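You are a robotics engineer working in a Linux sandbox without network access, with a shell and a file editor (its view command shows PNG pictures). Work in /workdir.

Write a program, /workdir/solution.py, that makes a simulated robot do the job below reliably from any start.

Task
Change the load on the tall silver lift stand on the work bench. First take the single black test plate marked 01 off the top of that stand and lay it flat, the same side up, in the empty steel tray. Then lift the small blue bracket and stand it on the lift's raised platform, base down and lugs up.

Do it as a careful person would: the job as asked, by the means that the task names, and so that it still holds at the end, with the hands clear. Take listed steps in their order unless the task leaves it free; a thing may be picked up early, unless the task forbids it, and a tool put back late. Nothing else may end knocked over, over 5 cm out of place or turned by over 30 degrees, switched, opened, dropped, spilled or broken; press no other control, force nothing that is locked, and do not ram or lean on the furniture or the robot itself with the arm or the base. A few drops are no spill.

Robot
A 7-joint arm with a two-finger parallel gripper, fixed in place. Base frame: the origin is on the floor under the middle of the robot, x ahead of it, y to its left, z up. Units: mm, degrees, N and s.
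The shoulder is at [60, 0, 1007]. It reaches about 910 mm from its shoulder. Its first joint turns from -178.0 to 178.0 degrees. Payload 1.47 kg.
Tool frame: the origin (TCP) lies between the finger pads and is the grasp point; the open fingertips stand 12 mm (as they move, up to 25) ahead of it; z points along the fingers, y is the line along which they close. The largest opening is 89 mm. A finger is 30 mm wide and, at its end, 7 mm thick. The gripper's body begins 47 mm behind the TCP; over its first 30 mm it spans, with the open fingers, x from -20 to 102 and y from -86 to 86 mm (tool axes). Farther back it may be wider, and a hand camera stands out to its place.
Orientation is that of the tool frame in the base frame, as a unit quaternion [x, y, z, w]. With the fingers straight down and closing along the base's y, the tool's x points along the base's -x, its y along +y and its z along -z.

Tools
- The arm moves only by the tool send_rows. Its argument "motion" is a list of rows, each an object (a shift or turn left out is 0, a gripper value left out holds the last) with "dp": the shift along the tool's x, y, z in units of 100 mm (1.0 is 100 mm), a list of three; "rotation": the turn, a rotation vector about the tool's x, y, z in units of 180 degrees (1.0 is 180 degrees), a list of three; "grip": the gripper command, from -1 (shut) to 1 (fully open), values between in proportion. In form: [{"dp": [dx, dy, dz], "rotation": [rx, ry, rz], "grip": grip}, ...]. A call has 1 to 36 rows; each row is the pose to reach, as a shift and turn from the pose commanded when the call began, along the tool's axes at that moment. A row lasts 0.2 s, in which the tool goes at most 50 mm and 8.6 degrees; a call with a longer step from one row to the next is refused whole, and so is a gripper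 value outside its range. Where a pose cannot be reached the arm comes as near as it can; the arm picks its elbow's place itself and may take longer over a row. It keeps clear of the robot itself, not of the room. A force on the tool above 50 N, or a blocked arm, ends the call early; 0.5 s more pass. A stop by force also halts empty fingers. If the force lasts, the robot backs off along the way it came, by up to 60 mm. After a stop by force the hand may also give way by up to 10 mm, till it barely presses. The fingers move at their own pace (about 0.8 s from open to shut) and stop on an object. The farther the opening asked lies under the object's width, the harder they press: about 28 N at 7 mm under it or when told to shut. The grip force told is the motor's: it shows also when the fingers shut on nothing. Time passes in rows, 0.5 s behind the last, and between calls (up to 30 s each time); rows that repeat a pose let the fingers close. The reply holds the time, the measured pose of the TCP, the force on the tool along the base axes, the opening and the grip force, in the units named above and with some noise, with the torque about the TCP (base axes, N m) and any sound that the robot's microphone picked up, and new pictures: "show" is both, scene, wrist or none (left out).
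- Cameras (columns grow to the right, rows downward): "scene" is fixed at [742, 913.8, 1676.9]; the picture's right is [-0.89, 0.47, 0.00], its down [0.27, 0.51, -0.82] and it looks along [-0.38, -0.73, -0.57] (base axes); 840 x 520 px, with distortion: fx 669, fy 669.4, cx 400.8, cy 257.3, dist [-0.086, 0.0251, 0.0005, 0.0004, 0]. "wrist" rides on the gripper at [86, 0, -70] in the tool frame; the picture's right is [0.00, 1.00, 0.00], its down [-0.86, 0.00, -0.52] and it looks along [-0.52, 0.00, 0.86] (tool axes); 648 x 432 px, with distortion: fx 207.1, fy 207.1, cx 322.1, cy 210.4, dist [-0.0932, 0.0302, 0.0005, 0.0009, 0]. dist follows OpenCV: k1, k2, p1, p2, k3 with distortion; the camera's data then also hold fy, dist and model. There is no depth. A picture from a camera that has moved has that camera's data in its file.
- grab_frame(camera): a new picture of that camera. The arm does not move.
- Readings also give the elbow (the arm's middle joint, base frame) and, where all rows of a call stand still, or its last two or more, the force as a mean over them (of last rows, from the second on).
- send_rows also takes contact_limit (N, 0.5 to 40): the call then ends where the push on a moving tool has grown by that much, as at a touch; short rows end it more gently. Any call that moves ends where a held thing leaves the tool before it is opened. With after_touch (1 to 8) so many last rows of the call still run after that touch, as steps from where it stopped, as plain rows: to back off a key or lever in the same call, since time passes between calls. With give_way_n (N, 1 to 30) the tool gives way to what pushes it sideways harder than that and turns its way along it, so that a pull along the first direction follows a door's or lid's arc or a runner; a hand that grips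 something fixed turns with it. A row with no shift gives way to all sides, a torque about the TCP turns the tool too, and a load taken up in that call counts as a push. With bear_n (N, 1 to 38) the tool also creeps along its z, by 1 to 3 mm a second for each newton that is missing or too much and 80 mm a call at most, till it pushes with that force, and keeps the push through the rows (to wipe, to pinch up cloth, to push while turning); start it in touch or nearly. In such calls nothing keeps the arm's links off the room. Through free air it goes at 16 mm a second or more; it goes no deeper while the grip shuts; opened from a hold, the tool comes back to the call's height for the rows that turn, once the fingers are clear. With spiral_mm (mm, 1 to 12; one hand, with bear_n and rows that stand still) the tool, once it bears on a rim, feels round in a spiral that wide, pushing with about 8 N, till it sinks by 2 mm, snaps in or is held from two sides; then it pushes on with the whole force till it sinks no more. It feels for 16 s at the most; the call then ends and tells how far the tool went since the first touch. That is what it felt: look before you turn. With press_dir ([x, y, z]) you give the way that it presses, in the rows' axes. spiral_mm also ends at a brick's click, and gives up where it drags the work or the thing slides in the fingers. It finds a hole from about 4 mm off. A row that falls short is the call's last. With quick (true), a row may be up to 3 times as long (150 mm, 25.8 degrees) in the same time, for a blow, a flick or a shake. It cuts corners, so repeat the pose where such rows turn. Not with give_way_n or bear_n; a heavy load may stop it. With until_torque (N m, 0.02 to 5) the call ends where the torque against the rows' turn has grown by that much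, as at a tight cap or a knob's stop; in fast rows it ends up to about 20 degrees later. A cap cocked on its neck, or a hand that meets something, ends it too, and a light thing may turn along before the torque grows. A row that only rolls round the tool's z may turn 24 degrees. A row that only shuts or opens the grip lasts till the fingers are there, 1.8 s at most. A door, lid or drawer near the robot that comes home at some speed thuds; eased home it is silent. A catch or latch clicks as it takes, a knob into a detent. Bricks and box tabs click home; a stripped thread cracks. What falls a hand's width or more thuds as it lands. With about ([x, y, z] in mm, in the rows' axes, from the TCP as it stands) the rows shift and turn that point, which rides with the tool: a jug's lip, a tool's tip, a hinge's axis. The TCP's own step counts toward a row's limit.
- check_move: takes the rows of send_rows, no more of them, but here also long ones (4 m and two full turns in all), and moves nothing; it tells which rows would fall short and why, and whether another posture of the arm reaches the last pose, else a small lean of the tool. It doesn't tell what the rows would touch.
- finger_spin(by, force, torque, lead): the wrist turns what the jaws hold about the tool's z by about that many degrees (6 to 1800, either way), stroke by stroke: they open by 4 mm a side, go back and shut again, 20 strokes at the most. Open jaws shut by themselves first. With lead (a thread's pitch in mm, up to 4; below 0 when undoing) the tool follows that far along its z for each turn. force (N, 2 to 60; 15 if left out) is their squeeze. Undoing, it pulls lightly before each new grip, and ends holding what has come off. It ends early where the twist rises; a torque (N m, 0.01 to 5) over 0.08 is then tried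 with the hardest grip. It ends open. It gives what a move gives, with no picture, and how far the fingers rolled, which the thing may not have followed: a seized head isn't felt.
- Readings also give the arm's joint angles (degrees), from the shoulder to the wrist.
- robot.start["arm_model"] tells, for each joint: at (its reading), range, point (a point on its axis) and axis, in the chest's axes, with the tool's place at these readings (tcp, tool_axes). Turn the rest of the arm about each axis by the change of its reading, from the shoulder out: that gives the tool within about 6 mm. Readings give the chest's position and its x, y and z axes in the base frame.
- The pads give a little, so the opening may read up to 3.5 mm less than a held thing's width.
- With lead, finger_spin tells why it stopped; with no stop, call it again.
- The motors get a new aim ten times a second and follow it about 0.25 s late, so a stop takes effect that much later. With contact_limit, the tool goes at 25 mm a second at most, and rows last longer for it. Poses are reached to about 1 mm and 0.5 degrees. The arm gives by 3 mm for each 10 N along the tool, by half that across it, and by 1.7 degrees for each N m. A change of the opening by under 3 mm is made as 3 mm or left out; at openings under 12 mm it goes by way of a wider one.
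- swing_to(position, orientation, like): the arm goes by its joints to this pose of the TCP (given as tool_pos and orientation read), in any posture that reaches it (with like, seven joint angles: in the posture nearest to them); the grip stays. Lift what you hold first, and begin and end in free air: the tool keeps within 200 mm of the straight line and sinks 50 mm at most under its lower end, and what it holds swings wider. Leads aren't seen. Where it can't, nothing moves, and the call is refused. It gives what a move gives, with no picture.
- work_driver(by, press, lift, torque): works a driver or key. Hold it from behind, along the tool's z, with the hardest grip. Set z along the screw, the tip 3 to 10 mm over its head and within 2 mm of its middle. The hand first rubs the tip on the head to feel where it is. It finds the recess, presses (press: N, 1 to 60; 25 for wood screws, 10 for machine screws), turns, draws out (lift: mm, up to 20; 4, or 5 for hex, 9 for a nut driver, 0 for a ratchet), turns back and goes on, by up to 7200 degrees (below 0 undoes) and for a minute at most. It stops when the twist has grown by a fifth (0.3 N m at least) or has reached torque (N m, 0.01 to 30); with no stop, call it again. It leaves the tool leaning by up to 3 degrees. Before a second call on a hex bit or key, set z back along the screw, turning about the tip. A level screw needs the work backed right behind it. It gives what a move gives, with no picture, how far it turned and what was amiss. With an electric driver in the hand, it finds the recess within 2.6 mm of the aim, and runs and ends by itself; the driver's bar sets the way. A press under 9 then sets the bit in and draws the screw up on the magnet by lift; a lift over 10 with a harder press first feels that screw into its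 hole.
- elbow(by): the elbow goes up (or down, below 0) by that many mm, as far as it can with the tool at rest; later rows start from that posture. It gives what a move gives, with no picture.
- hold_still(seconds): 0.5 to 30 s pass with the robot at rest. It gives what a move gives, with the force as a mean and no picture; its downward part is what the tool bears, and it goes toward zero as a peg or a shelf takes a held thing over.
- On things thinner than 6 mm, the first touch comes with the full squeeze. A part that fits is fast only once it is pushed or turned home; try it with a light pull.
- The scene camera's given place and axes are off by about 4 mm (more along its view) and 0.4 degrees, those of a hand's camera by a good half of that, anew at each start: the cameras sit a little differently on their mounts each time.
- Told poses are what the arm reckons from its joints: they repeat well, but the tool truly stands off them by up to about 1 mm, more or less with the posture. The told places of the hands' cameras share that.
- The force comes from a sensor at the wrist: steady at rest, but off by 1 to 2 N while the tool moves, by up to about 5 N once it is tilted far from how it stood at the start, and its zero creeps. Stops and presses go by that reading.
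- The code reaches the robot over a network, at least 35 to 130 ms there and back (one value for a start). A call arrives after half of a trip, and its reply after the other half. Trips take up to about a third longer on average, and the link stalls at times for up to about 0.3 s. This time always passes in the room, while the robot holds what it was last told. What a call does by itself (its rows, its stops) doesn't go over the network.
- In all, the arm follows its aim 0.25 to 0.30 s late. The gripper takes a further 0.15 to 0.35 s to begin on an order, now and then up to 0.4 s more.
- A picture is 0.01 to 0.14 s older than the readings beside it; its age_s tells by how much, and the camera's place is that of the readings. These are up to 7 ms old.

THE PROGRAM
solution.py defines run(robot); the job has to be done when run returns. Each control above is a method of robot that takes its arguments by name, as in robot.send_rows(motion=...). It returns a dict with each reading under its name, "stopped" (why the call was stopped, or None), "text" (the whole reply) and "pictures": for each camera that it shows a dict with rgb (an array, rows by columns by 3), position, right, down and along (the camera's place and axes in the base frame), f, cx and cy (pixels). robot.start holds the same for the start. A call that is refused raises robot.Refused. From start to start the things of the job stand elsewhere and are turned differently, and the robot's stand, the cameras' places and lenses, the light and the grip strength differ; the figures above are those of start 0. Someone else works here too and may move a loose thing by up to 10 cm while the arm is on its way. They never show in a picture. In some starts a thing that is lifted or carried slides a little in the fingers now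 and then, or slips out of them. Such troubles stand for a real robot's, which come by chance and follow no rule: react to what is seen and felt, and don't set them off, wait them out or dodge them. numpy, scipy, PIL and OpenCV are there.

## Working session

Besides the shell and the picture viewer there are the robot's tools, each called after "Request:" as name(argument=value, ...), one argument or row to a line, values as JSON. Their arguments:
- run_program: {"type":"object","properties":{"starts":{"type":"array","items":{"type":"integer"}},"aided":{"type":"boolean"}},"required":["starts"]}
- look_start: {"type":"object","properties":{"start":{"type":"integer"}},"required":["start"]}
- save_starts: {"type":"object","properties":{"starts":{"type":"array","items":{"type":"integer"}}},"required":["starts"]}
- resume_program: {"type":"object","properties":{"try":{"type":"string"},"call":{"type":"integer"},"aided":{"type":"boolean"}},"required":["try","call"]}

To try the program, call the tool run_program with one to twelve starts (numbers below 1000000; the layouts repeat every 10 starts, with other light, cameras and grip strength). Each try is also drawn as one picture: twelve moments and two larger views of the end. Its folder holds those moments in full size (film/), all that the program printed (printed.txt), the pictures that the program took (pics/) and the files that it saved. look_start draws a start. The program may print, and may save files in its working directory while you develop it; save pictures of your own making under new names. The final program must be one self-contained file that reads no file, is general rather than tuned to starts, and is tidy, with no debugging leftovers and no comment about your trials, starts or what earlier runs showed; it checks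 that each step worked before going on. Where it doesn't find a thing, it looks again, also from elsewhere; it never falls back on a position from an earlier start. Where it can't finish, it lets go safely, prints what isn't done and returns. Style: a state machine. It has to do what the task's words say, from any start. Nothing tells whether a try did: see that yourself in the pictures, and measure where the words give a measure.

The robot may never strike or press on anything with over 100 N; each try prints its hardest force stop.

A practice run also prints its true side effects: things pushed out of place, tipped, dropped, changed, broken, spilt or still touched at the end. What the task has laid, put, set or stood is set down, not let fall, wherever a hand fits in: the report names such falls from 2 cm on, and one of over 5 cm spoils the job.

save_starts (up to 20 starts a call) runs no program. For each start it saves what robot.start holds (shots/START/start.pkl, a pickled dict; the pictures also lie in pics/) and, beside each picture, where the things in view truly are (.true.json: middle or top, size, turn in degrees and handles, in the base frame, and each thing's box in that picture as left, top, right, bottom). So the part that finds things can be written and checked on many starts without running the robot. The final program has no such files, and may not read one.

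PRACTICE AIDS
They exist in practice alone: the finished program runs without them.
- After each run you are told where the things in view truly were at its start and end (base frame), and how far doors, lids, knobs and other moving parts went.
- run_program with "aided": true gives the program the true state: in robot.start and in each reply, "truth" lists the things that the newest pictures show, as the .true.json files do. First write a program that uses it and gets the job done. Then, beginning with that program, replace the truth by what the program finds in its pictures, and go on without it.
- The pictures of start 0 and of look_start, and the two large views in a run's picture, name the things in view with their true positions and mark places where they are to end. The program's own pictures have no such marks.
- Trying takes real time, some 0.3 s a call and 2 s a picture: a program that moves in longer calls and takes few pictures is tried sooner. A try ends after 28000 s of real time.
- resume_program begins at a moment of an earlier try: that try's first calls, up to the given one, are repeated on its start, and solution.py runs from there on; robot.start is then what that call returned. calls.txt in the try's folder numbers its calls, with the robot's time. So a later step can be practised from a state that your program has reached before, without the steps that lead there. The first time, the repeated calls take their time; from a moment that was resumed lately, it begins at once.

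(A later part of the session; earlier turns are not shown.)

```bash
cd /workdir && ls dev runs && cat dev/build.sh dev/log.sh && wc -l dev/p*.py && cat dev/p1_geometry.py
```

```text
dev:
base.py
build.sh
cam.py
dbg.py
e1.py
e2.py
e3.py
e4.py
kin.py
log.sh
mont.py
p1_geometry.py
p2_vision.py
p3_models.py
p4_motion.py
p5_job.py
pv.py
util.py
vis.py

runs:
002_start1
003_start5
004_start2
005_start1
005_start2
005_start3
006_start1
007_start3
008_start0
008_start4
008_start5
008_start6
009_start3
010_start0
010_start4
010_start5
010_start6
011_start1
011_start2
011_start7
011_start8
011_start9
#!/bin/bash
# build.sh [dbg] [extra files]
cd /workdir; cat dev/p1_geometry.py dev/p2_vision.py dev/p3_models.py dev/p4_motion.py dev/p5_job.py > dev/vis.py
cp dev/vis.py solution.py
for f in "$@"; do cat dev/$f.py >> solution.py; done
python3 -m py_compile solution.py && wc -l solution.py
#!/bin/bash
# log.sh run [all]: the try's log without (or with) the single moves
if [ -z "$2" ]; then grep -v '^\s*$' /workdir/runs/$1/printed.txt | grep -v '^    view [0-9]* $' | grep -v '^>> \(refit\)' | awk '!/^    (send_|swing)/ || /stopped|left/' | cut -c1-185
else grep -v '^\s*$' /workdir/runs/$1/printed.txt | cut -c1-185; fi
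  175 dev/p1_geometry.py
  281 dev/p2_vision.py
  330 dev/p3_models.py
  312 dev/p4_motion.py
  340 dev/p5_job.py
    8 dev/pv.py
 1446 total
"""Changes the load on the lift stand: the test plate goes into the tray, the bracket onto the lift.

Things are found by fitting their known shapes to the hand camera's pictures. Grips and postures are
planned on a model of the arm, and a state machine (class Job) does and checks one step after another.
Poses are 4 x 4 matrices in the base frame; units are mm, degrees and N.
"""
import copy
import functools
import itertools
from dataclasses import dataclass, replace
from enum import Enum, auto

import cv2
import numpy as np
from scipy.spatial.transform import Rotation

BENCH_Z = 900.0
PLATE_SIZE, PLATE_THICK = 80.0, 5.0
PLATFORM_SIZE, PLATFORM_HEIGHT = 76.0, 313.0
TRAY_SIZE, TRAY_RIM, TRAY_FLOOR = (200.0, 125.0), 22.0, 3.0
FULL_OPENING = 88.9


# ---------------------------------------------------------------- geometry

def shift(x=0.0, y=0.0, z=0.0):
    pose = np.eye(4)
    pose[:3, 3] = x, y, z
    return pose


def turn(axis, degrees):
    pose = np.eye(4)
    pose[:3, :3] = Rotation.from_euler(axis, degrees, degrees=True).as_matrix()
    return pose


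def leaning(azimuth, tilt):
    """Hand whose fingers point down, leaning by tilt toward azimuth, with the camera on that side."""
    return turn('z', azimuth) @ turn('y', -tilt) @ turn('x', 180)


def apply(pose, points):
    """Points (n, 3) under a pose, or under each of a stack of poses."""
    return points @ np.swapaxes(pose[..., :3, :3], -1, -2) + pose[..., None, :3, 3]


def heading(vector):
    return np.degrees(np.arctan2(vector[1], vector[0]))


def polar(radius, azimuth):
    return radius * np.array([np.cos(np.radians(azimuth)), np.sin(np.radians(azimuth))])


def slope(pose):
    """Angle between a pose's z axis and the vertical."""
    return np.degrees(np.arccos(np.clip(pose[2, 2], -1, 1)))


def difference(start, end):
    """Shift and rotation vector from one pose to another, in the first one's axes."""
    step = np.linalg.inv(start) @ end
    return step[:3, 3], Rotation.from_matrix(step[:3, :3]).as_rotvec(degrees=True)


def distance(start, end):
    """Length and angle between two poses."""
    return tuple(np.linalg.norm(part) for part in difference(start, end))


def close(start, end, length, angle):
    return all(np.less(distance(start, end), (length, angle)))


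def between(start, end, shares):
    """Poses at the given shares of the straight way between two poses."""
    move, spin = difference(start, end)
    steps = np.tile(np.eye(4), (len(shares), 1, 1))
    steps[:, :3, 3] = np.outer(shares, move)
    steps[:, :3, :3] = Rotation.from_rotvec(np.outer(shares, spin), degrees=True).as_matrix()
    return start @ steps


def nudged(pose, change):
    """A pose shifted along, and turned about its own origin round, the base axes."""
    result = pose.copy()
    result[:3, 3] += change[:3]
    result[:3, :3] = Rotation.from_rotvec(change[3:], degrees=True).as_matrix() @ pose[:3, :3]
    return result


def block(xs, ys, zs):
    return np.array(list(itertools.product(xs, ys, zs)), float)


def filled(corners, spacing):
    """A grid of points throughout a body with eight corners, ordered as block() orders them."""
    grid = corners.reshape(2, 2, 2, 3)
    for axis in range(3):
        first, last = np.split(grid, 2, axis)
        count = int(np.ceil(np.linalg.norm(last - first, axis=-1).max() / spacing)) + 1
        grid = np.concatenate([first + share * (last - first) for share in np.linspace(0, 1, count)], axis)
    return grid.reshape(-1, 3)


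# ---------------------------------------------------------------- shapes, as lists of convex parts

def slab(size, low, high):
    return block((-size / 2, size / 2), (-size / 2, size / 2), (low, high))


def lug(ys):
    profile = [(-15, 7), (15, 7)] + [polar(15, angle) + (0, 23) for angle in range(0, 181, 20)]
    return np.array([(x, y, z) for x, z in profile for y in ys], float)


def tray_body():
    inner = np.array(TRAY_SIZE) / 2 - 7
    rim = [(inner + polar(7, angle)) * signs for angle in (0, 45, 90)
           for signs in itertools.product((-1, 1), repeat=2)]
    return np.array([(x, y, z) for x, y in rim for z in (0, TRAY_RIM)])


PLATE_SHAPE = [slab(PLATE_SIZE, -PLATE_THICK / 2, PLATE_THICK / 2)]
PLATFORM_SHAPE = [slab(PLATFORM_SIZE, -4, 0)]
TRAY_SHAPE = [tray_body()]
BRACKET_SHAPE = [block((-35, 35), (-14, 14), (0, 7)), lug((-14, -7)), lug((7, 14))]

# Room taken by the lift, from its platform's top, with x pointing away from the robot.
LIFT_BOXES = np.array([[(-38, -38, -5), (38, 38, 0)],          # platform
                       [(-10, 53, -200), (10, 100, 0)],        # upright with the limit switch
                       [(-6, 68, 0), (6, 92, 25)],             # the switch's arm
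                       [(-10, -94, -200), (10, -70, -4)],      # plain upright
                       [(-45, -100, -190), (80, 100, -70)],    # yoke and lever
                       [(-35, -35, -320), (90, 35, -190)]],    # post and hoses
                      float)


def fingertip_z(opening):
    """How far the fingertips stand ahead of the TCP: their linkage carries them forward as they shut."""
    return np.sqrt(55.0 ** 2 - (35.5 - (FULL_OPENING - opening) / 2) ** 2) - 30.0


def finger_pair(opening, width, ys, zs):
    """Two boxes that ride with the fingers; ys count outward from the pads and zs from the tips."""
    return [block((-width / 2, width / 2), side * (opening / 2 + np.array(ys)), fingertip_z(opening) + np.array(zs))
            for side in (-1, 1)]


def finger_shape(opening):
    return finger_pair(opening, 30, (0, 7), (-37, 0)) + finger_pair(opening, 30, (7, 11), (-37, -21))


def hand_shape(opening):
    """The hand without its fingers: two links, the body, the box on its back and the camera."""
    root, half = fingertip_z(opening) - 37, opening / 2
    links = [np.array([(x, side * y, z) for x in (-15, 15)
                       for y, z in ((half, root), (20, -75), (half + 16, root), (half / 2 + 66, -75))])
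             for side in (-1, 1)]
    body = np.array([(sx * x, sy * 56, z) for sx in (-1, 1) for sy in (-1, 1) for x, z in ((21, -46), (40, -130))])
    return links + [body, block((-56, -30), (-18, 18), (-115, -78)), block((72, 108), (-20, 20), (-88, -54))]


def resting(shape, orientation, z):
    """Pose in which a shape, so turned, touches the level z, with its middle over the origin."""
    points = apply(orientation, np.vstack(shape))
    middle = (points.min(0) + points.max(0)) / 2
    return shift(-middle[0], -middle[1], z - points[:, 2].min()) @ orientation


def lowest(shape, pose):
    return apply(pose, np.vstack(shape))[:, 2].min()
```

```bash
cd /workdir && cat dev/p2_vision.py
```

```text
# ---------------------------------------------------------------- vision

class View:
    """One picture, its colours scaled so that the bench is (1, 1, 1), with its camera."""

    def __init__(self, picture, offset=(0, 0, 0)):
        self.axes = np.array([picture['right'], picture['down'], picture['along']], float)
        self.origin = np.array(picture['position'], float) + np.array(offset) @ self.axes
        self.focus = np.array([picture['f'], picture.get('fy', picture['f'])], float)
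        self.centre = np.array([picture['cx'], picture['cy']], float)
        self.lens = np.array(picture.get('dist', np.zeros(5)), float)

        rgb = cv2.GaussianBlur(np.asarray(picture['rgb'], np.float32), (0, 0), 0.6)
        red, green, blue = cv2.split(rgb)
        level = (red + green) / 2
        wood = (level > 80) & (blue < 0.65 * level) & (blue > 0.35 * level) & (abs(green - 1.08 * red) < 0.17 * level)
        self.colour = rgb / (np.median(rgb[wood], axis=0) if wood.any() else np.float32([155, 165, 80]))
        red, green, blue = cv2.split(self.colour)
        self.light = (red + green) / 2
        self.yellow = (self.light - 0.6 * blue) / 0.4          # bench 1, grey 0, blue below 0
        self.bench = (self.yellow > 0.55 * self.light + 0.03) & (abs(green - red) < 0.13 * self.light + 0.02)
        self.blue = self.yellow < -0.35 * self.light - 0.15
        self.visible = np.ones(self.light.shape, bool)

    def within(self, frame):
        """The same view, for poses given in another frame."""
        other = copy.copy(self)
        other.axes, other.origin = self.axes @ frame[:3, :3], (self.origin - frame[:3, 3]) @ frame[:3, :3]
        return other

    def local(self, points):
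        return (points - self.origin) @ self.axes.T

    def project(self, points):
        local = self.local(points)
        x, y = np.moveaxis(np.clip(local[..., :2] / np.maximum(local[..., 2:], 1.0), -3, 3), -1, 0)
        k1, k2, p1, p2, k3 = self.lens
        r2 = x * x + y * y
        gain = 1 + r2 * (k1 + r2 * (k2 + r2 * k3))
        bent = np.stack([x * gain + 2 * p1 * x * y + p2 * (r2 + 2 * x * x),
                         y * gain + 2 * p2 * x * y + p1 * (r2 + 2 * y * y)], -1)
        return bent * self.focus + self.centre

    def sample(self, image, pixels):
        """An image's values at a 2-D array of pixel positions; 0 outside of the picture."""
        return cv2.remap(image.astype(np.float32, copy=False), pixels.astype(np.float32), None, cv2.INTER_LINEAR)

    def rim(self, points, spacing):
        """Points round the outline of a convex part, about spacing pixels apart, and the way it runs there."""
        local = self.local(points)
        flat = local[:, :2] / np.maximum(local[:, 2:], 1.0)
        order = cv2.convexHull(flat.astype(np.float32), returnPoints=False)[:, 0]
        along, ways = [], []
        for a, b in zip(order, np.roll(order, -1)):
            count = int(np.clip(np.linalg.norm(flat[b] - flat[a]) * self.focus[0] / spacing + 0.5, 1, 80))
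            way = points[b] - points[a]
            along.append(points[a] + np.outer((np.arange(count) + 0.5) / count, way))
            ways.append(np.tile(way / max(np.linalg.norm(way), 1e-6), (count, 1)))
        return np.vstack(along), np.vstack(ways)

    def silhouette(self, shape, pose, grow=0):
        mask = np.zeros(self.light.shape, np.uint8)
        for part in shape:
            pixels = self.project(self.rim(apply(pose, part), 1.5)[0])
            cv2.fillPoly(mask, [np.round(pixels * 8).astype(np.int32)], 1, shift=3)
        return cv2.dilate(mask, np.ones((2 * grow + 1,) * 2, np.uint8)) > 0

    def hide(self, shape, pose, grow):
        self.visible &= ~self.silhouette(shape, pose, grow)

    def outline(self, shape, pose):
        """Points on a shape's outline, in its own frame, with their pixels and outward normals."""
        rims = [self.rim(apply(pose, part), 3.0) for part in shape]
        polygons = [self.project(points).astype(np.float32) for points, _ in rims]
        found = []
        for index, (points, ways) in enumerate(rims):
            pixels = self.project(points)
            runs = self.project(points + 0.2 * ways) - pixels
            normals = np.c_[runs[:, 1], -runs[:, 0]] / np.maximum(np.linalg.norm(runs, axis=1), 1e-9)[:, None]
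            outer = np.array([all(cv2.pointPolygonTest(polygon, tuple(pixel), False) < 0
                                  for other, polygon in enumerate(polygons) if other != index)
                              for pixel in pixels + normals])
            found.append(np.c_[apply(np.linalg.inv(pose), points), pixels, normals][outer])
        return np.split(np.vstack(found), [3, 5], axis=1)

    def edges(self, pixels, normals, reach, cue):
        """Offset and strength of the best edge along each normal; strength -1 where the place is hidden."""
        steps = np.arange(-reach - 0.5, reach + 0.75, 0.5)
        lines = pixels[:, None] + steps[:, None] * normals[:, None]
        along = normals[:, None, ::-1] * (1, -1)
        values = np.mean([self.sample(getattr(self, cue), lines + k * along) for k in (-2, 0, 2)], axis=0)
        rise = values[:, 2:] - values[:, :-2]
        if cue == 'colour':
            rise = np.linalg.norm(rise, axis=-1) / np.sqrt(3)
        free = self.sample(self.visible, lines) > 0.99
        rise = np.where(free[:, 2:] & free[:, :-2], rise, 0)
        steps = steps[1:-1]
        peak = (rise[:, 1:-1] >= rise[:, :-2]) & (rise[:, 1:-1] > rise[:, 2:])
        merit = np.sqrt(np.maximum(rise[:, 1:-1], 0)) * peak * np.exp(-(steps[1:-1] / reach) ** 2)
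        best, rows = merit.argmax(1) + 1, np.arange(len(rise))
        before, top, after = (rise[rows, best + k] for k in (-1, 0, 1))
        offsets = steps[best] + 0.25 * (after - before) / np.maximum(2 * top - before - after, 1e-6)
        strength = np.where(merit.max(1) > 0, top, 0)
        return np.clip(offsets, -reach, reach), np.where(free[:, len(steps) // 2 + 1], strength, -1)


def level_grid(middle, reach, cell, z):
    """Points of a square grid on a level; rows run along y, columns along x."""
    steps = np.arange(-reach, reach + cell / 2, cell)
    x, y = np.meshgrid(middle[0] + steps, middle[1] + steps)
    return np.dstack([x, y, np.full_like(x, z)])


# How far a fit may shift along and turn about the axes of its frame.
SLIDING = np.array([50, 50, 0, 0, 0, 20.0])
LEVEL = np.array([50, 50, 30, 0, 0, 20.0])
LOOSE = np.array([50, 50, 30, 20, 20, 20.0])
BETWEEN_PADS = np.array([3, 0, 3, 0, 3, 0.0])
FAINTEST_EDGE = {'light': 0.02, 'colour': 0.02, 'yellow': 0.08}


@dataclass
class Fit:
    pose: np.ndarray
    support: float     # share of the visible outline that lies on an edge
    seen: float        # share of the outline that is visible, in the best view

    def good(self, support=0.7, seen=0.35):
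        return self.support >= support and self.seen >= seen


def fit_outline(shape, pose, views, cue, freedom, reach=8.0):
    """Moves a shape until its outline lies on the edges in the views, looking up to reach pixels away."""
    free = np.flatnonzero(freedom)
    total = np.zeros(len(free))
    for span in np.maximum(reach * np.array([1, 1, 0.7, 0.7, 0.5, 0.35, 0.25, 0, 0]), 2.0):
        matrix, vector = np.diag(freedom[free] ** -2.0), -total * freedom[free] ** -2.0
        for view in views:
            points, pixels, normals = view.outline(shape, pose)
            offsets, strength = view.edges(pixels, normals, span, cue)
            weights = np.clip(strength / (4 * FAINTEST_EDGE[cue]), 0, 1) / (1 + (offsets / (0.35 * span)) ** 2)
            rates = np.column_stack([
                ((view.project(apply(nudged(pose, 0.1 * np.eye(6)[k]), points)) - pixels) * normals).sum(1) / 0.1
                for k in free])
            matrix += rates.T @ (rates * weights[:, None])
            vector += rates.T @ (offsets * weights)
        change = np.zeros(6)
        change[free] = np.linalg.solve(matrix, vector)
        total += change[free]
        pose = nudged(pose, change)
    on_edge, seen = [], []
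    for view in views:
        offsets, strength = view.edges(*view.outline(shape, pose)[1:], 3.0, cue)
        on_edge.extend(((abs(offsets) < 1.5) & (strength > FAINTEST_EDGE[cue]))[strength >= 0])
        seen.append(np.mean(strength >= 0))
    return Fit(pose, np.mean(on_edge or [0]), max(seen))


def mount_offset(picture, tool, opening):
    """How far the hand camera sits off its told place, judged by the fingertips in its picture, or None."""
    view = View(picture)
    view.hide(finger_pair(opening, 34, (9, 14), (-45, -19)) + finger_pair(opening, 34, (-4, 14), (-45, -30)), tool, 3)
    fit = Fit(tool, 0, 0)
    for reach in (10, 3):
        fit = fit_outline(finger_pair(opening, 29, (0.3, 7.8), (-40, -1.7)), fit.pose, [view], 'light',
                          np.array([3, 3, 3, 0, 0, 0.0]), reach)
    return view.axes @ (tool - fit.pose)[:3, 3] if fit.good(0.75) else None


def rectangle_scores(view, size, cue, grid, yaws):
    """For each yaw and place, how well a rectangle with a plain top that is not bench matches the view."""
    cell = grid[0, 1, 0] - grid[0, 0, 0]
    pixels = view.project(grid)
    seen = cv2.erode(np.float32(view.sample(view.visible, pixels) > 0.99), np.ones((3, 3), np.uint8))
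    image = cv2.GaussianBlur(view.sample(getattr(view, cue), pixels), (0, 0), 0.8)
    gx, gy = (np.atleast_3d(cv2.Sobel(image, -1, *order, scale=1 / 8)) for order in ((1, 0), (0, 1)))
    xx, yy, xy = (gx * gx).mean(2), (gy * gy).mean(2), (gx * gy).mean(2)
    edge = (xx + yy) / (xx + yy + FAINTEST_EDGE[cue] ** 2) * seen
    double_angle = (xx - yy + 2j * xy) / (xx + yy + 1e-9) * edge
    unfit = np.maximum(edge, view.sample(view.bench, pixels) * seen)

    half = np.array(size) / 2
    window = level_grid((0, 0), cell * np.ceil(np.hypot(*half) / cell + 2), cell, 0)
    scores = []
    for yaw in yaws:
        u, v = np.moveaxis(abs(window @ turn('z', yaw)[:3, :2]) - half, -1, 0)
        ends, sides = np.exp(-(u / cell) ** 2) * (v < 0), np.exp(-(v / cell) ** 2) * (u < 0)
        inside = np.float32((u < -3 * cell) & (v < -3 * cell))
        across = np.float32((double_angle * np.exp(-2j * np.radians(yaw))).real)
        length = np.maximum(cv2.filter2D(seen, -1, ends + sides), 0.7 * (ends + sides).sum())
        area = np.maximum(cv2.filter2D(seen, -1, inside), 10)
        scores.append(cv2.filter2D(across, -1, ends - sides) / length - cv2.filter2D(unfit, -1, inside) / area)
    return np.array(scores)


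def match_rectangles(views, size, cue, z, middle, reach):
    """The few best matches in all views together, as (score, pose), for a rectangle on the level z."""
    grid = level_grid(middle, reach, min(size) / 28, z)
    yaws = range(0, 90 if size[0] == size[1] else 180, 5)
    scores = np.mean([rectangle_scores(view, size, cue, grid, yaws) for view in views], axis=0)
    best, matches = scores.max(0), []
    while len(matches) < 3 and best.max() > 0.15:
        row, column = np.unravel_index(best.argmax(), best.shape)
        matches.append((best.max(), shift(*grid[row, column]) @ turn('z', yaws[scores[:, row, column].argmax()])))
        best[np.linalg.norm(grid - grid[row, column], axis=-1) < min(size) / 2] = 0
    return matches


def find_rectangle(shape, size, levels, views, cue, freedom, middle, reach):
    """The pose of a flat rectangular thing whose top is at about one of the levels, or None."""
    top = np.vstack(shape)[:, 2].max()
    fits = [(score, fit_outline(shape, pose @ shift(z=-top), views, cue, freedom, 6.0))
            for z in levels for score, pose in match_rectangles(views, size, cue, z, middle, reach)]
    found = [(score + fit.support, fit.pose) for score, fit in fits
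             if fit.good(0.68, 0.5) and score > 0.25 and score + fit.support > 1.1]
    return max(found, key=lambda item: item[0])[1] if found else None


def shows_mark(view, pose):
    """Whether the face of the plate that is turned to the camera bears the white number in a corner."""
    side = np.sign((view.origin - pose[:3, 3]) @ pose[:3, 2])
    grid = level_grid((0, 0), 37, 0.5, side * PLATE_THICK / 2)
    pixels = view.project(apply(pose, grid))
    face = view.sample(view.light, pixels)
    ground = cv2.morphologyEx(cv2.GaussianBlur(face, (0, 0), 1.5), cv2.MORPH_OPEN, np.ones((25, 25), np.uint8))
    corners = (abs(grid[..., :2]).min(-1) > 20) & (abs(grid[..., :2]).max(-1) < 36)
    writing = (face - ground > 0.09) & corners & (view.sample(view.visible, pixels) > 0.99)
    return writing.sum() > 40


def blue_spots(view, z):
    """Places on a level where a patch of blue, about as large as the bracket, lies clear of other things."""
    count, labels, stats, _ = cv2.connectedComponentsWithStats(
        cv2.morphologyEx(np.uint8(view.blue & view.visible), cv2.MORPH_CLOSE, np.ones((3, 3), np.uint8)))
    spots = []
    for label in range(1, count):
        if stats[label, cv2.CC_STAT_AREA] < 25:
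            continue
        pixel = np.argwhere(labels == label).mean(0)[::-1]
        flat = cv2.undistortPoints(((pixel - view.centre) / view.focus)[None, None], np.eye(3), view.lens)[0, 0]
        ray = np.append(flat, 1) @ view.axes
        depth = (z - view.origin[2]) / min(ray[2], -1e-6)
        area = stats[label, cv2.CC_STAT_AREA] * (depth / view.focus[0]) ** 2 / np.linalg.norm(ray)
        if 500 < area < 4500 and depth < 1500:
            spots.append(view.origin + depth * ray)
    return spots


def blue_overlap(views, pose):
    """Intersection over union of the bracket's silhouette and the blue near it, in the worst view."""
    overlaps = []
    for view in views:
        body = view.silhouette(BRACKET_SHAPE, pose) & view.visible
        near = view.silhouette([block((-50, 50), (-30, 30), (-12, 50))], pose) & view.visible
        if body.sum() > 30:
            overlaps.append((body & view.blue).sum() / (body | view.blue & near).sum())
    return min(overlaps, default=0.0)


# The ways in which the bracket can lie: on its base, on its side, or on its lugs and one end.
BRACKET_LIES = [(np.eye(4), 180), (turn('x', 90), 360), (turn('y', 131.4), 360)]


def match_bracket(views, spot, z):
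    """The lie of the bracket near a spot on the level z that explains the views best, as (overlap, pose)."""
    fits = []
    for orientation, period in BRACKET_LIES:
        guesses = [shift(*spot[:2]) @ resting(BRACKET_SHAPE, turn('z', yaw) @ orientation, z)
                   for yaw in range(0, period, 20)]
        guesses.sort(key=lambda pose: -blue_overlap(views, pose))
        for guess in guesses[:period // 120]:
            pose = fit_outline(BRACKET_SHAPE, guess, views, 'yellow', SLIDING).pose
            fits.append((blue_overlap(views, pose), pose))
    fits.sort(key=lambda item: -item[0])
    if len(views) > 1:
        for _, guess in fits[:3]:
            pose = fit_outline(BRACKET_SHAPE, guess, views, 'yellow', LOOSE).pose
            fits.append((blue_overlap(views, pose) - 0.04, pose))
    return max(fits, key=lambda item: item[0])
```

```bash
cd /workdir && cat dev/p3_models.py
```

```text
# ---------------------------------------------------------------- the arm and the room

class Arm:
    """Kinematics for many postures at once."""

    def __init__(self, start):
        model = start['arm_model']
        chest, tool = shift(*start['chest position']), shift(*model['tcp'])
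        chest[:3, :3], tool[:3, :3] = np.transpose(start['chest axes']), np.transpose(model['tool_axes'])
        self.tool = chest @ tool
        self.tool[:3, :3] = Rotation.from_matrix(self.tool[:3, :3]).as_matrix()
        self.points = apply(chest, np.array(model['point'], float))
        self.axes = np.array(model['axis']) @ chest[:3, :3].T
        self.axes /= np.linalg.norm(self.axes, axis=1, keepdims=True)
        self.zero = np.array(model['at'], float)
        self.low, self.high = np.array(model['range'], float).T
        self.low[3] = 35.0                                     # keeps the elbow from stretching out
        self.shoulder = self.points[1]

    def forward(self, joints):
        """The tool's poses, and a point on and the direction of each joint's axis."""
        frames = np.tile(np.eye(4), (len(joints), 1, 1))
        points, axes = [], []
        for point, axis, angles in zip(self.points, self.axes, np.radians(joints - self.zero).T):
            points.append(frames[:, :3, :3] @ point + frames[:, :3, 3])
            axes.append(frames[:, :3, :3] @ axis)
            step = np.tile(np.eye(4), (len(joints), 1, 1))
            step[:, :3, :3] = Rotation.from_rotvec(np.outer(angles, axis)).as_matrix()
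            step[:, :3, 3] = point - step[:, :3, :3] @ point
            frames = frames @ step
        return frames @ self.tool, np.stack(points, 1), np.stack(axes, 1)

    def strain(self, joints):
        """Cost of each joint's angle: high near its limits, and for an elbow or wrist turned aside."""
        margin = np.maximum(np.minimum(joints - self.low, self.high - joints), 0)
        return 2 * np.exp(-margin / 10) + (joints / 90) ** 2 * np.array([0, 0, 0.6, 0, 0.1, 0, 0])

    def solve(self, poses, joints, rounds):
        """Postures near the given ones that reach the poses, and whether each does so within the limits."""
        for left in range(rounds, -1, -1):
            tools, points, axes = self.forward(joints)
            twist = Rotation.from_matrix(poses[:, :3, :3] @ np.swapaxes(tools[:, :3, :3], 1, 2)).as_rotvec()
            error = np.c_[(poses - tools)[:, :3, 3] / 250, twist]
            if left == 0:
                break
            rates = np.concatenate([np.cross(axes, tools[:, None, :3, 3] - points) / 250, axes], 2)
            ease = np.clip(self.strain(joints - 1) - self.strain(joints + 1), -0.05, 0.05) * (left > 3)
            wanted = error - (ease[:, None] @ rates)[:, 0]
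            gains = np.linalg.solve(np.swapaxes(rates, 1, 2) @ rates + 1e-3 * np.eye(6), wanted[..., None])
            step = np.degrees(ease + (rates @ gains)[..., 0])
            joints = joints + step * 25 / np.maximum(abs(step).max(1, keepdims=True), 25)
            joints[:, ::2] = (joints[:, ::2] + 180) % 360 - 180
            joints[:, 1::2] = np.clip(joints[:, 1::2], self.low[1::2], self.high[1::2])
        inside = np.minimum(joints - self.low, self.high - joints).min(1) > 5
        return joints, inside & (abs(error).max(1) < 0.01)

    def seeds(self, poses):
        """Postures to start from, several for each pose: the elbow up and the wrist in different ways."""
        wrists = list(itertools.product((0, 90, 170, -90), (60, -60)))
        joints = np.array([[heading(pose[:3, 3] - 200 * pose[:3, 2] - self.shoulder), 0, 0, 110, *wrist, 0]
                           for pose in poses for wrist in wrists], float)
        left = np.swapaxes(self.forward(joints)[0][:, :3, :3], 1, 2) @ np.repeat(poses, len(wrists), 0)[:, :3, :3]
        joints[:, 6] = np.degrees(np.arctan2(left[:, 1, 0] - left[:, 0, 1], left[:, 0, 0] + left[:, 1, 1]))
        return joints.reshape(len(poses), len(wrists), 7)

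    def follow(self, poses, joints):
        """The postures along a row of close poses, or None where the arm cannot follow them smoothly."""
        path = [joints]
        for pose in poses:
            solved, reached = self.solve(pose[None], path[-1][None], 5)
            if not reached[0] or abs(solved[0] - path[-1]).max() > 60:
                return None
            path.append(solved[0])
        return np.array(path[1:])

    def spheres(self, joints):
        """Centres and radii of spheres that cover the arm from the hand's flange to the elbow."""
        tools, points, _ = self.forward(joints)
        elbow, wrist = points[:, 3:4], points[:, 5:6]
        forearm = wrist + np.linspace(0, 1, 6)[:, None] * (elbow - wrist)
        flange = apply(tools, np.array([[0, 0, -150.0], [0, 0, -200], [0, 0, -247]]))
        return np.concatenate([flange, forearm], 1), np.array([52, 52, 55] + [65] * 6)


@functools.lru_cache(maxsize=None)
def hand_spheres(opening):
    """Points that fill the hand, and the room that each of them needs."""
    fingers = np.vstack([filled(part, 5) for part in finger_shape(opening)])
    rest = np.vstack([filled(part, 15) for part in hand_shape(opening)])
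    return np.vstack([fingers, rest]), np.r_[np.zeros(len(fingers)), np.full(len(rest), 4.0)]


class Room:
    """What is known of the bench: the lift, the tray, and where other things lie."""
    CELL, REACH = 3.0, 900.0

    def __init__(self, shoulder):
        self.shoulder = shoulder
        self.lift = self.tray = None
        self.grid = level_grid(shoulder, self.REACH, self.CELL, BENCH_Z)
        self.seen = np.zeros(self.grid.shape[:2], bool)
        self.bare = np.zeros_like(self.seen)
        self.heights = np.zeros(self.seen.shape)
        self.inland = np.zeros(self.seen.shape)        # distance from the bench's edge

    def set_lift(self, platform):
        """Takes a level pose on the platform's top, of which any side may face the robot."""
        yaw = heading(platform[:3, 0])
        yaw += 90 * np.round((heading(platform[:3, 3] - self.shoulder) - yaw) / 90)
        self.lift = shift(*platform[:3, 3]) @ turn('z', yaw)

    def at_lift(self, pose):
        return self.lift is not None and bool(np.linalg.norm((pose - self.lift)[:3, 3]) < 90)

    def tray_margin(self, points):
        """How far points lie inside of the tray's outer edge."""
        return (np.array(TRAY_SIZE) / 2 - abs(apply(np.linalg.inv(self.tray), points)[..., :2])).min(-1)

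    def level_at(self, spot):
        """Height of the surface that a thing at this spot would lie on."""
        if self.at_lift(shift(*spot)):
            return self.lift[2, 3]
        return BENCH_Z + TRAY_FLOOR * (self.tray is not None and self.tray_margin(spot[None])[0] > 0)

    def forget(self):
        self.seen[:] = self.bare[:] = False

    def note(self, view):
        pixels = view.project(self.grid)
        visible = view.sample(view.visible, pixels) > 0.99
        self.seen |= visible
        self.bare |= visible & (view.sample(view.bench, pixels) > 0.99)

    def bench_azimuth(self):
        """The direction in which the near part of the bench lies."""
        offsets = (self.grid - self.shoulder)[..., :2]
        near = np.uint8(self.bare & (np.linalg.norm(offsets, axis=-1) < 600))
        return heading(offsets[cv2.morphologyEx(near, cv2.MORPH_OPEN, self.disc(70)) > 0].sum(0))

    def cells(self, points):
        index = np.round((points[..., :2] - self.grid[0, 0, :2]) / self.CELL).astype(int)
        return np.clip(index, 0, len(self.grid) - 1)

    def footprint(self, shape, pose, grow):
        mask = np.zeros(self.seen.shape, np.uint8)
        cv2.fillConvexPoly(mask, cv2.convexHull(np.int32(self.cells(apply(pose, np.vstack(shape))))), 1)
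        return cv2.dilate(mask, self.disc(2 * grow)) > 0

    def disc(self, diameter):
        return cv2.getStructuringElement(cv2.MORPH_ELLIPSE, (int(diameter / self.CELL) // 2 * 2 + 1,) * 2)

    def update(self, shape, pose, thin_things=True):
        """Makes the height map, without the thing in hand. Other things are taken to be the taller the wider."""
        self.bare |= self.footprint(shape, pose, 6) & (pose[2, 3] < BENCH_Z + 60)
        if self.tray is not None:
            self.bare |= self.footprint(TRAY_SHAPE, self.tray, 9)
        top = np.zeros(self.seen.shape, np.uint8)
        if self.bare.any():
            cv2.fillConvexPoly(top, cv2.convexHull(cv2.findNonZero(np.uint8(self.bare))), 1)
        self.inland = cv2.distanceTransform(top, cv2.DIST_L2, 5) * self.CELL
        things = np.uint8(self.seen & ~self.bare & (self.inland > 15))
        self.heights[:] = 0
        for width, height in ((6, 9 * thin_things), (24, 45), (100, 120)):
            self.heights[cv2.morphologyEx(things, cv2.MORPH_OPEN, self.disc(width)) > 0] = height
        if self.tray is not None:
            margin = self.tray_margin(self.grid)
            self.heights[margin > -3] = TRAY_RIM
            self.heights[margin > 7] = TRAY_FLOOR

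    def over_bench(self, pose):
        column, row = self.cells(pose[:3, 3])
        return self.inland[row, column] > 50

    def clearance(self, points, radii):
        """For each set of spheres, the least gap to the bench, the things on it and the lift."""
        column, row = np.moveaxis(self.cells(points), -1, 0)
        gaps = points[..., 2] - BENCH_Z - self.heights[row, column]
        if self.lift is not None:
            local = apply(np.linalg.inv(self.lift), points)
            near = abs(local[..., :2]).max(-1) < 220
            for low, high in LIFT_BOXES:
                outside = np.maximum(low - local[near], local[near] - high)
                gaps[near] = np.minimum(gaps[near], np.linalg.norm(np.maximum(outside, 0), axis=1)
                                        + np.minimum(outside.max(1), 0))
        return (gaps - radii).min(-1)

    def free_spots(self, near):
        """A few well separated places on the bare bench, handy for the arm and not far from a given one."""
        room = cv2.distanceTransform(np.uint8(self.bare & (self.heights == 0)), cv2.DIST_L2, 5) * self.CELL
        radius = np.linalg.norm((self.grid - self.shoulder)[..., :2], axis=-1)
        merit = np.minimum(room, 110) - 0.25 * abs(radius - 440) - 0.1 * np.linalg.norm(self.grid - near, axis=-1)
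        merit[room < 62] = -np.inf
        spots = []
        while len(spots) < 3 and np.isfinite(merit.max()):
            spots.append(self.grid[np.unravel_index(merit.argmax(), merit.shape)])
            merit[np.linalg.norm(self.grid - spots[-1], axis=-1) < 80] = -np.inf
        return spots

    def approach(self, tool):
        """The poses passed on the way to a grip: the gate, out in the open, and the hover just over it."""
        up = np.array([0, 0, 1.0]) - tool[2, 1] * tool[:3, 1]
        if self.at_lift(tool):
            hover = shift(*32 * up) @ tool
            return shift(*-125 * self.lift[:3, 0] + (0, 0, 10)) @ hover, hover
        hover = shift(*65 * up) @ tool
        return shift(z=110) @ hover, hover


# ---------------------------------------------------------------- the two loads

@dataclass(eq=False)
class Grip:
    tool: np.ndarray       # the tool's pose in the load's frame
    width: float
    opening: float         # before and after the hold
    cost: float
    failures: int = 0


def centred(orientation, width, low, inside, middle):
    """The tool pose, so turned, whose fingers come down to low and touch the load round x = middle.

    The fingers close along y; inside(x, z) tells where they meet the load. Also gives the share of a pad in touch.
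    """
    pad = apply(orientation, filled(finger_shape(width)[0], 1.0))
    rise, slide = low - pad[:, 2].min(), middle - pad[pad[:, 2].argmin(), 0]
    for _ in range(4):
        touching = inside(pad[:, 0] + slide, pad[:, 2] + rise)
        if touching.any():
            slide = middle - pad[touching, 0].mean()
    return shift(slide, 0, rise) @ orientation, max(touching.mean(), 1e-3)


class Plate:
    name = 'the test plate'
    task = 'lay the test plate in the tray, the same side up'
    shape, size, cue = PLATE_SHAPE, (PLATE_SIZE, PLATE_SIZE), 'colour'

    def __init__(self):
        self.pose = None       # its z axis comes out of the marked face
        self.grips = []
        for tilt, depth, off in itertools.product((-30, -15, 0, 15, 30, 35, 40, 45, 50, 55, 60, 65),
                                                  (12, 6, -0.4), (0, -18, 18)):
            tool, share = centred(leaning(0, tilt), PLATE_SIZE, -PLATE_THICK / 2 - depth,
                                  lambda x, z: abs(z) < PLATE_THICK / 2, off)
            cost = 0.2 / np.sqrt(share) + 0.25 * (12 - depth) + abs(tilt) / 60 + abs(off) / 12
            self.grips += [Grip(turn('x', flip) @ turn('z', yaw) @ tool, PLATE_SIZE, 85.8, cost)
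                           for flip in (0, 180) for yaw in range(0, 360, 90)]

    def leads(self, views, room):
        matches = [match for z in (BENCH_Z + 6, BENCH_Z + 18)
                   for match in match_rectangles(views, self.size, self.cue, z, room.lift[:3, 3] * 0.7, 450)]
        return [pose[:3, 3] for _, pose in sorted(matches, key=lambda match: -match[0])]

    def recognise(self, views, spot, room):
        levels = room.level_at(spot) + np.array([5, 12, 20])
        pose = find_rectangle(self.shape, self.size, levels, views, self.cue, LOOSE, spot, 170)
        if pose is None:
            return None
        level = room.level_at(pose[:3, 3])
        if not -5 < lowest(self.shape, pose) - level < 50:
            return None
        if slope(pose) < 2.5 and abs(pose[2, 3] - level - PLATE_THICK / 2) < 2.5:
            flat = shift(*pose[:2, 3], level + PLATE_THICK / 2) @ turn('z', heading(pose[:3, 0]))
            pose = fit_outline(self.shape, flat, views, self.cue, SLIDING, 3).pose
        if any(shows_mark(view, pose) for view in views):
            return pose
        return pose @ turn('x', 180) if pose[2, 3] > level + 1 else None

    def seat(self, room):
        return room.tray

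    def goals(self, room):
        return [(room.tray @ shift(x, 0, TRAY_FLOOR + PLATE_THICK / 2) @ turn('z', yaw), abs(x) / 60)
                for x in (0, -30, 30) for yaw in range(0, 360, 90)]

    def halfway_lies(self):
        """Ways to put it down for a new grip, the more useful first: face up, or standing on an edge."""
        return [[np.eye(4)], [turn('y', 90) @ turn('z', yaw) for yaw in range(0, 360, 90)]]

    def is_placed(self, room):
        return (slope(self.pose) < 4 and room.tray_margin(apply(self.pose, self.shape[0])).min() > 0
                and self.pose[2, 3] < BENCH_Z + TRAY_FLOOR + PLATE_THICK + 2)


class Bracket:
    name = 'the blue bracket'
    task = "stand the blue bracket on the lift's platform"
    shape, cue = BRACKET_SHAPE, 'yellow'

    def __init__(self):
        self.pose = None
        self.grips = []
        for tilt, low in itertools.product([*range(-30, 30, 15), *range(30, 106, 5)], (3, 9, 15)):
            over_faces = centred(leaning(0, tilt), 28, low,
                                 lambda x, z: (z < 23) & (abs(x) < 15) | (np.hypot(x, z - 23) < 15), 0)
            over_flanks = centred(leaning(0, tilt), 30, low + 5, lambda x, z: (z < 23) & (abs(abs(x) - 10.5) < 3.5), 0)
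            for (tool, share), width, yaws in ((over_faces, 28, (0, 180)), (over_flanks, 30, (90, 270))):
                cost = 0.5 / np.sqrt(share) + abs(tilt) / 60 + low / 15 + (width > 28)
                self.grips += [Grip(turn('z', yaw) @ tool, width, 54.0, cost) for yaw in yaws if share > 0.02]

    def leads(self, views, room):
        spots = [spot for view in views for spot in blue_spots(view, BENCH_Z + 17)]
        return sorted(spots, key=lambda spot: np.linalg.norm(spot - room.shoulder))

    def recognise(self, views, spot, room):
        level = room.level_at(spot)
        spots = [min(found, key=lambda other: np.linalg.norm(other - spot))
                 for found in (blue_spots(view, level + 17) for view in views) if found]
        if not spots or np.linalg.norm(np.mean(spots, 0) - spot) > 250:
            return None
        spot = np.mean(spots, 0)
        overlap, pose = match_bracket(views, spot, room.level_at(spot))
        return pose if overlap > 0.62 else None

    def seat(self, room):
        return room.lift

    def goals(self, room):
        return [(room.lift @ turn('z', yaw), 0.0) for yaw in range(0, 360, 90)]

    def halfway_lies(self):
        """Ways to put it down for a new grip: on its base, or so near to that that it settles there."""
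        return [[np.eye(4)], [turn('y', tilt) for tilt in (-35, -20, 20, 35)]]

    def is_placed(self, room):
        x, y, z = difference(room.lift, self.pose)[0]
        return slope(self.pose) < 8 and max(abs(x), abs(y)) < 18 and abs(z) < 6
```

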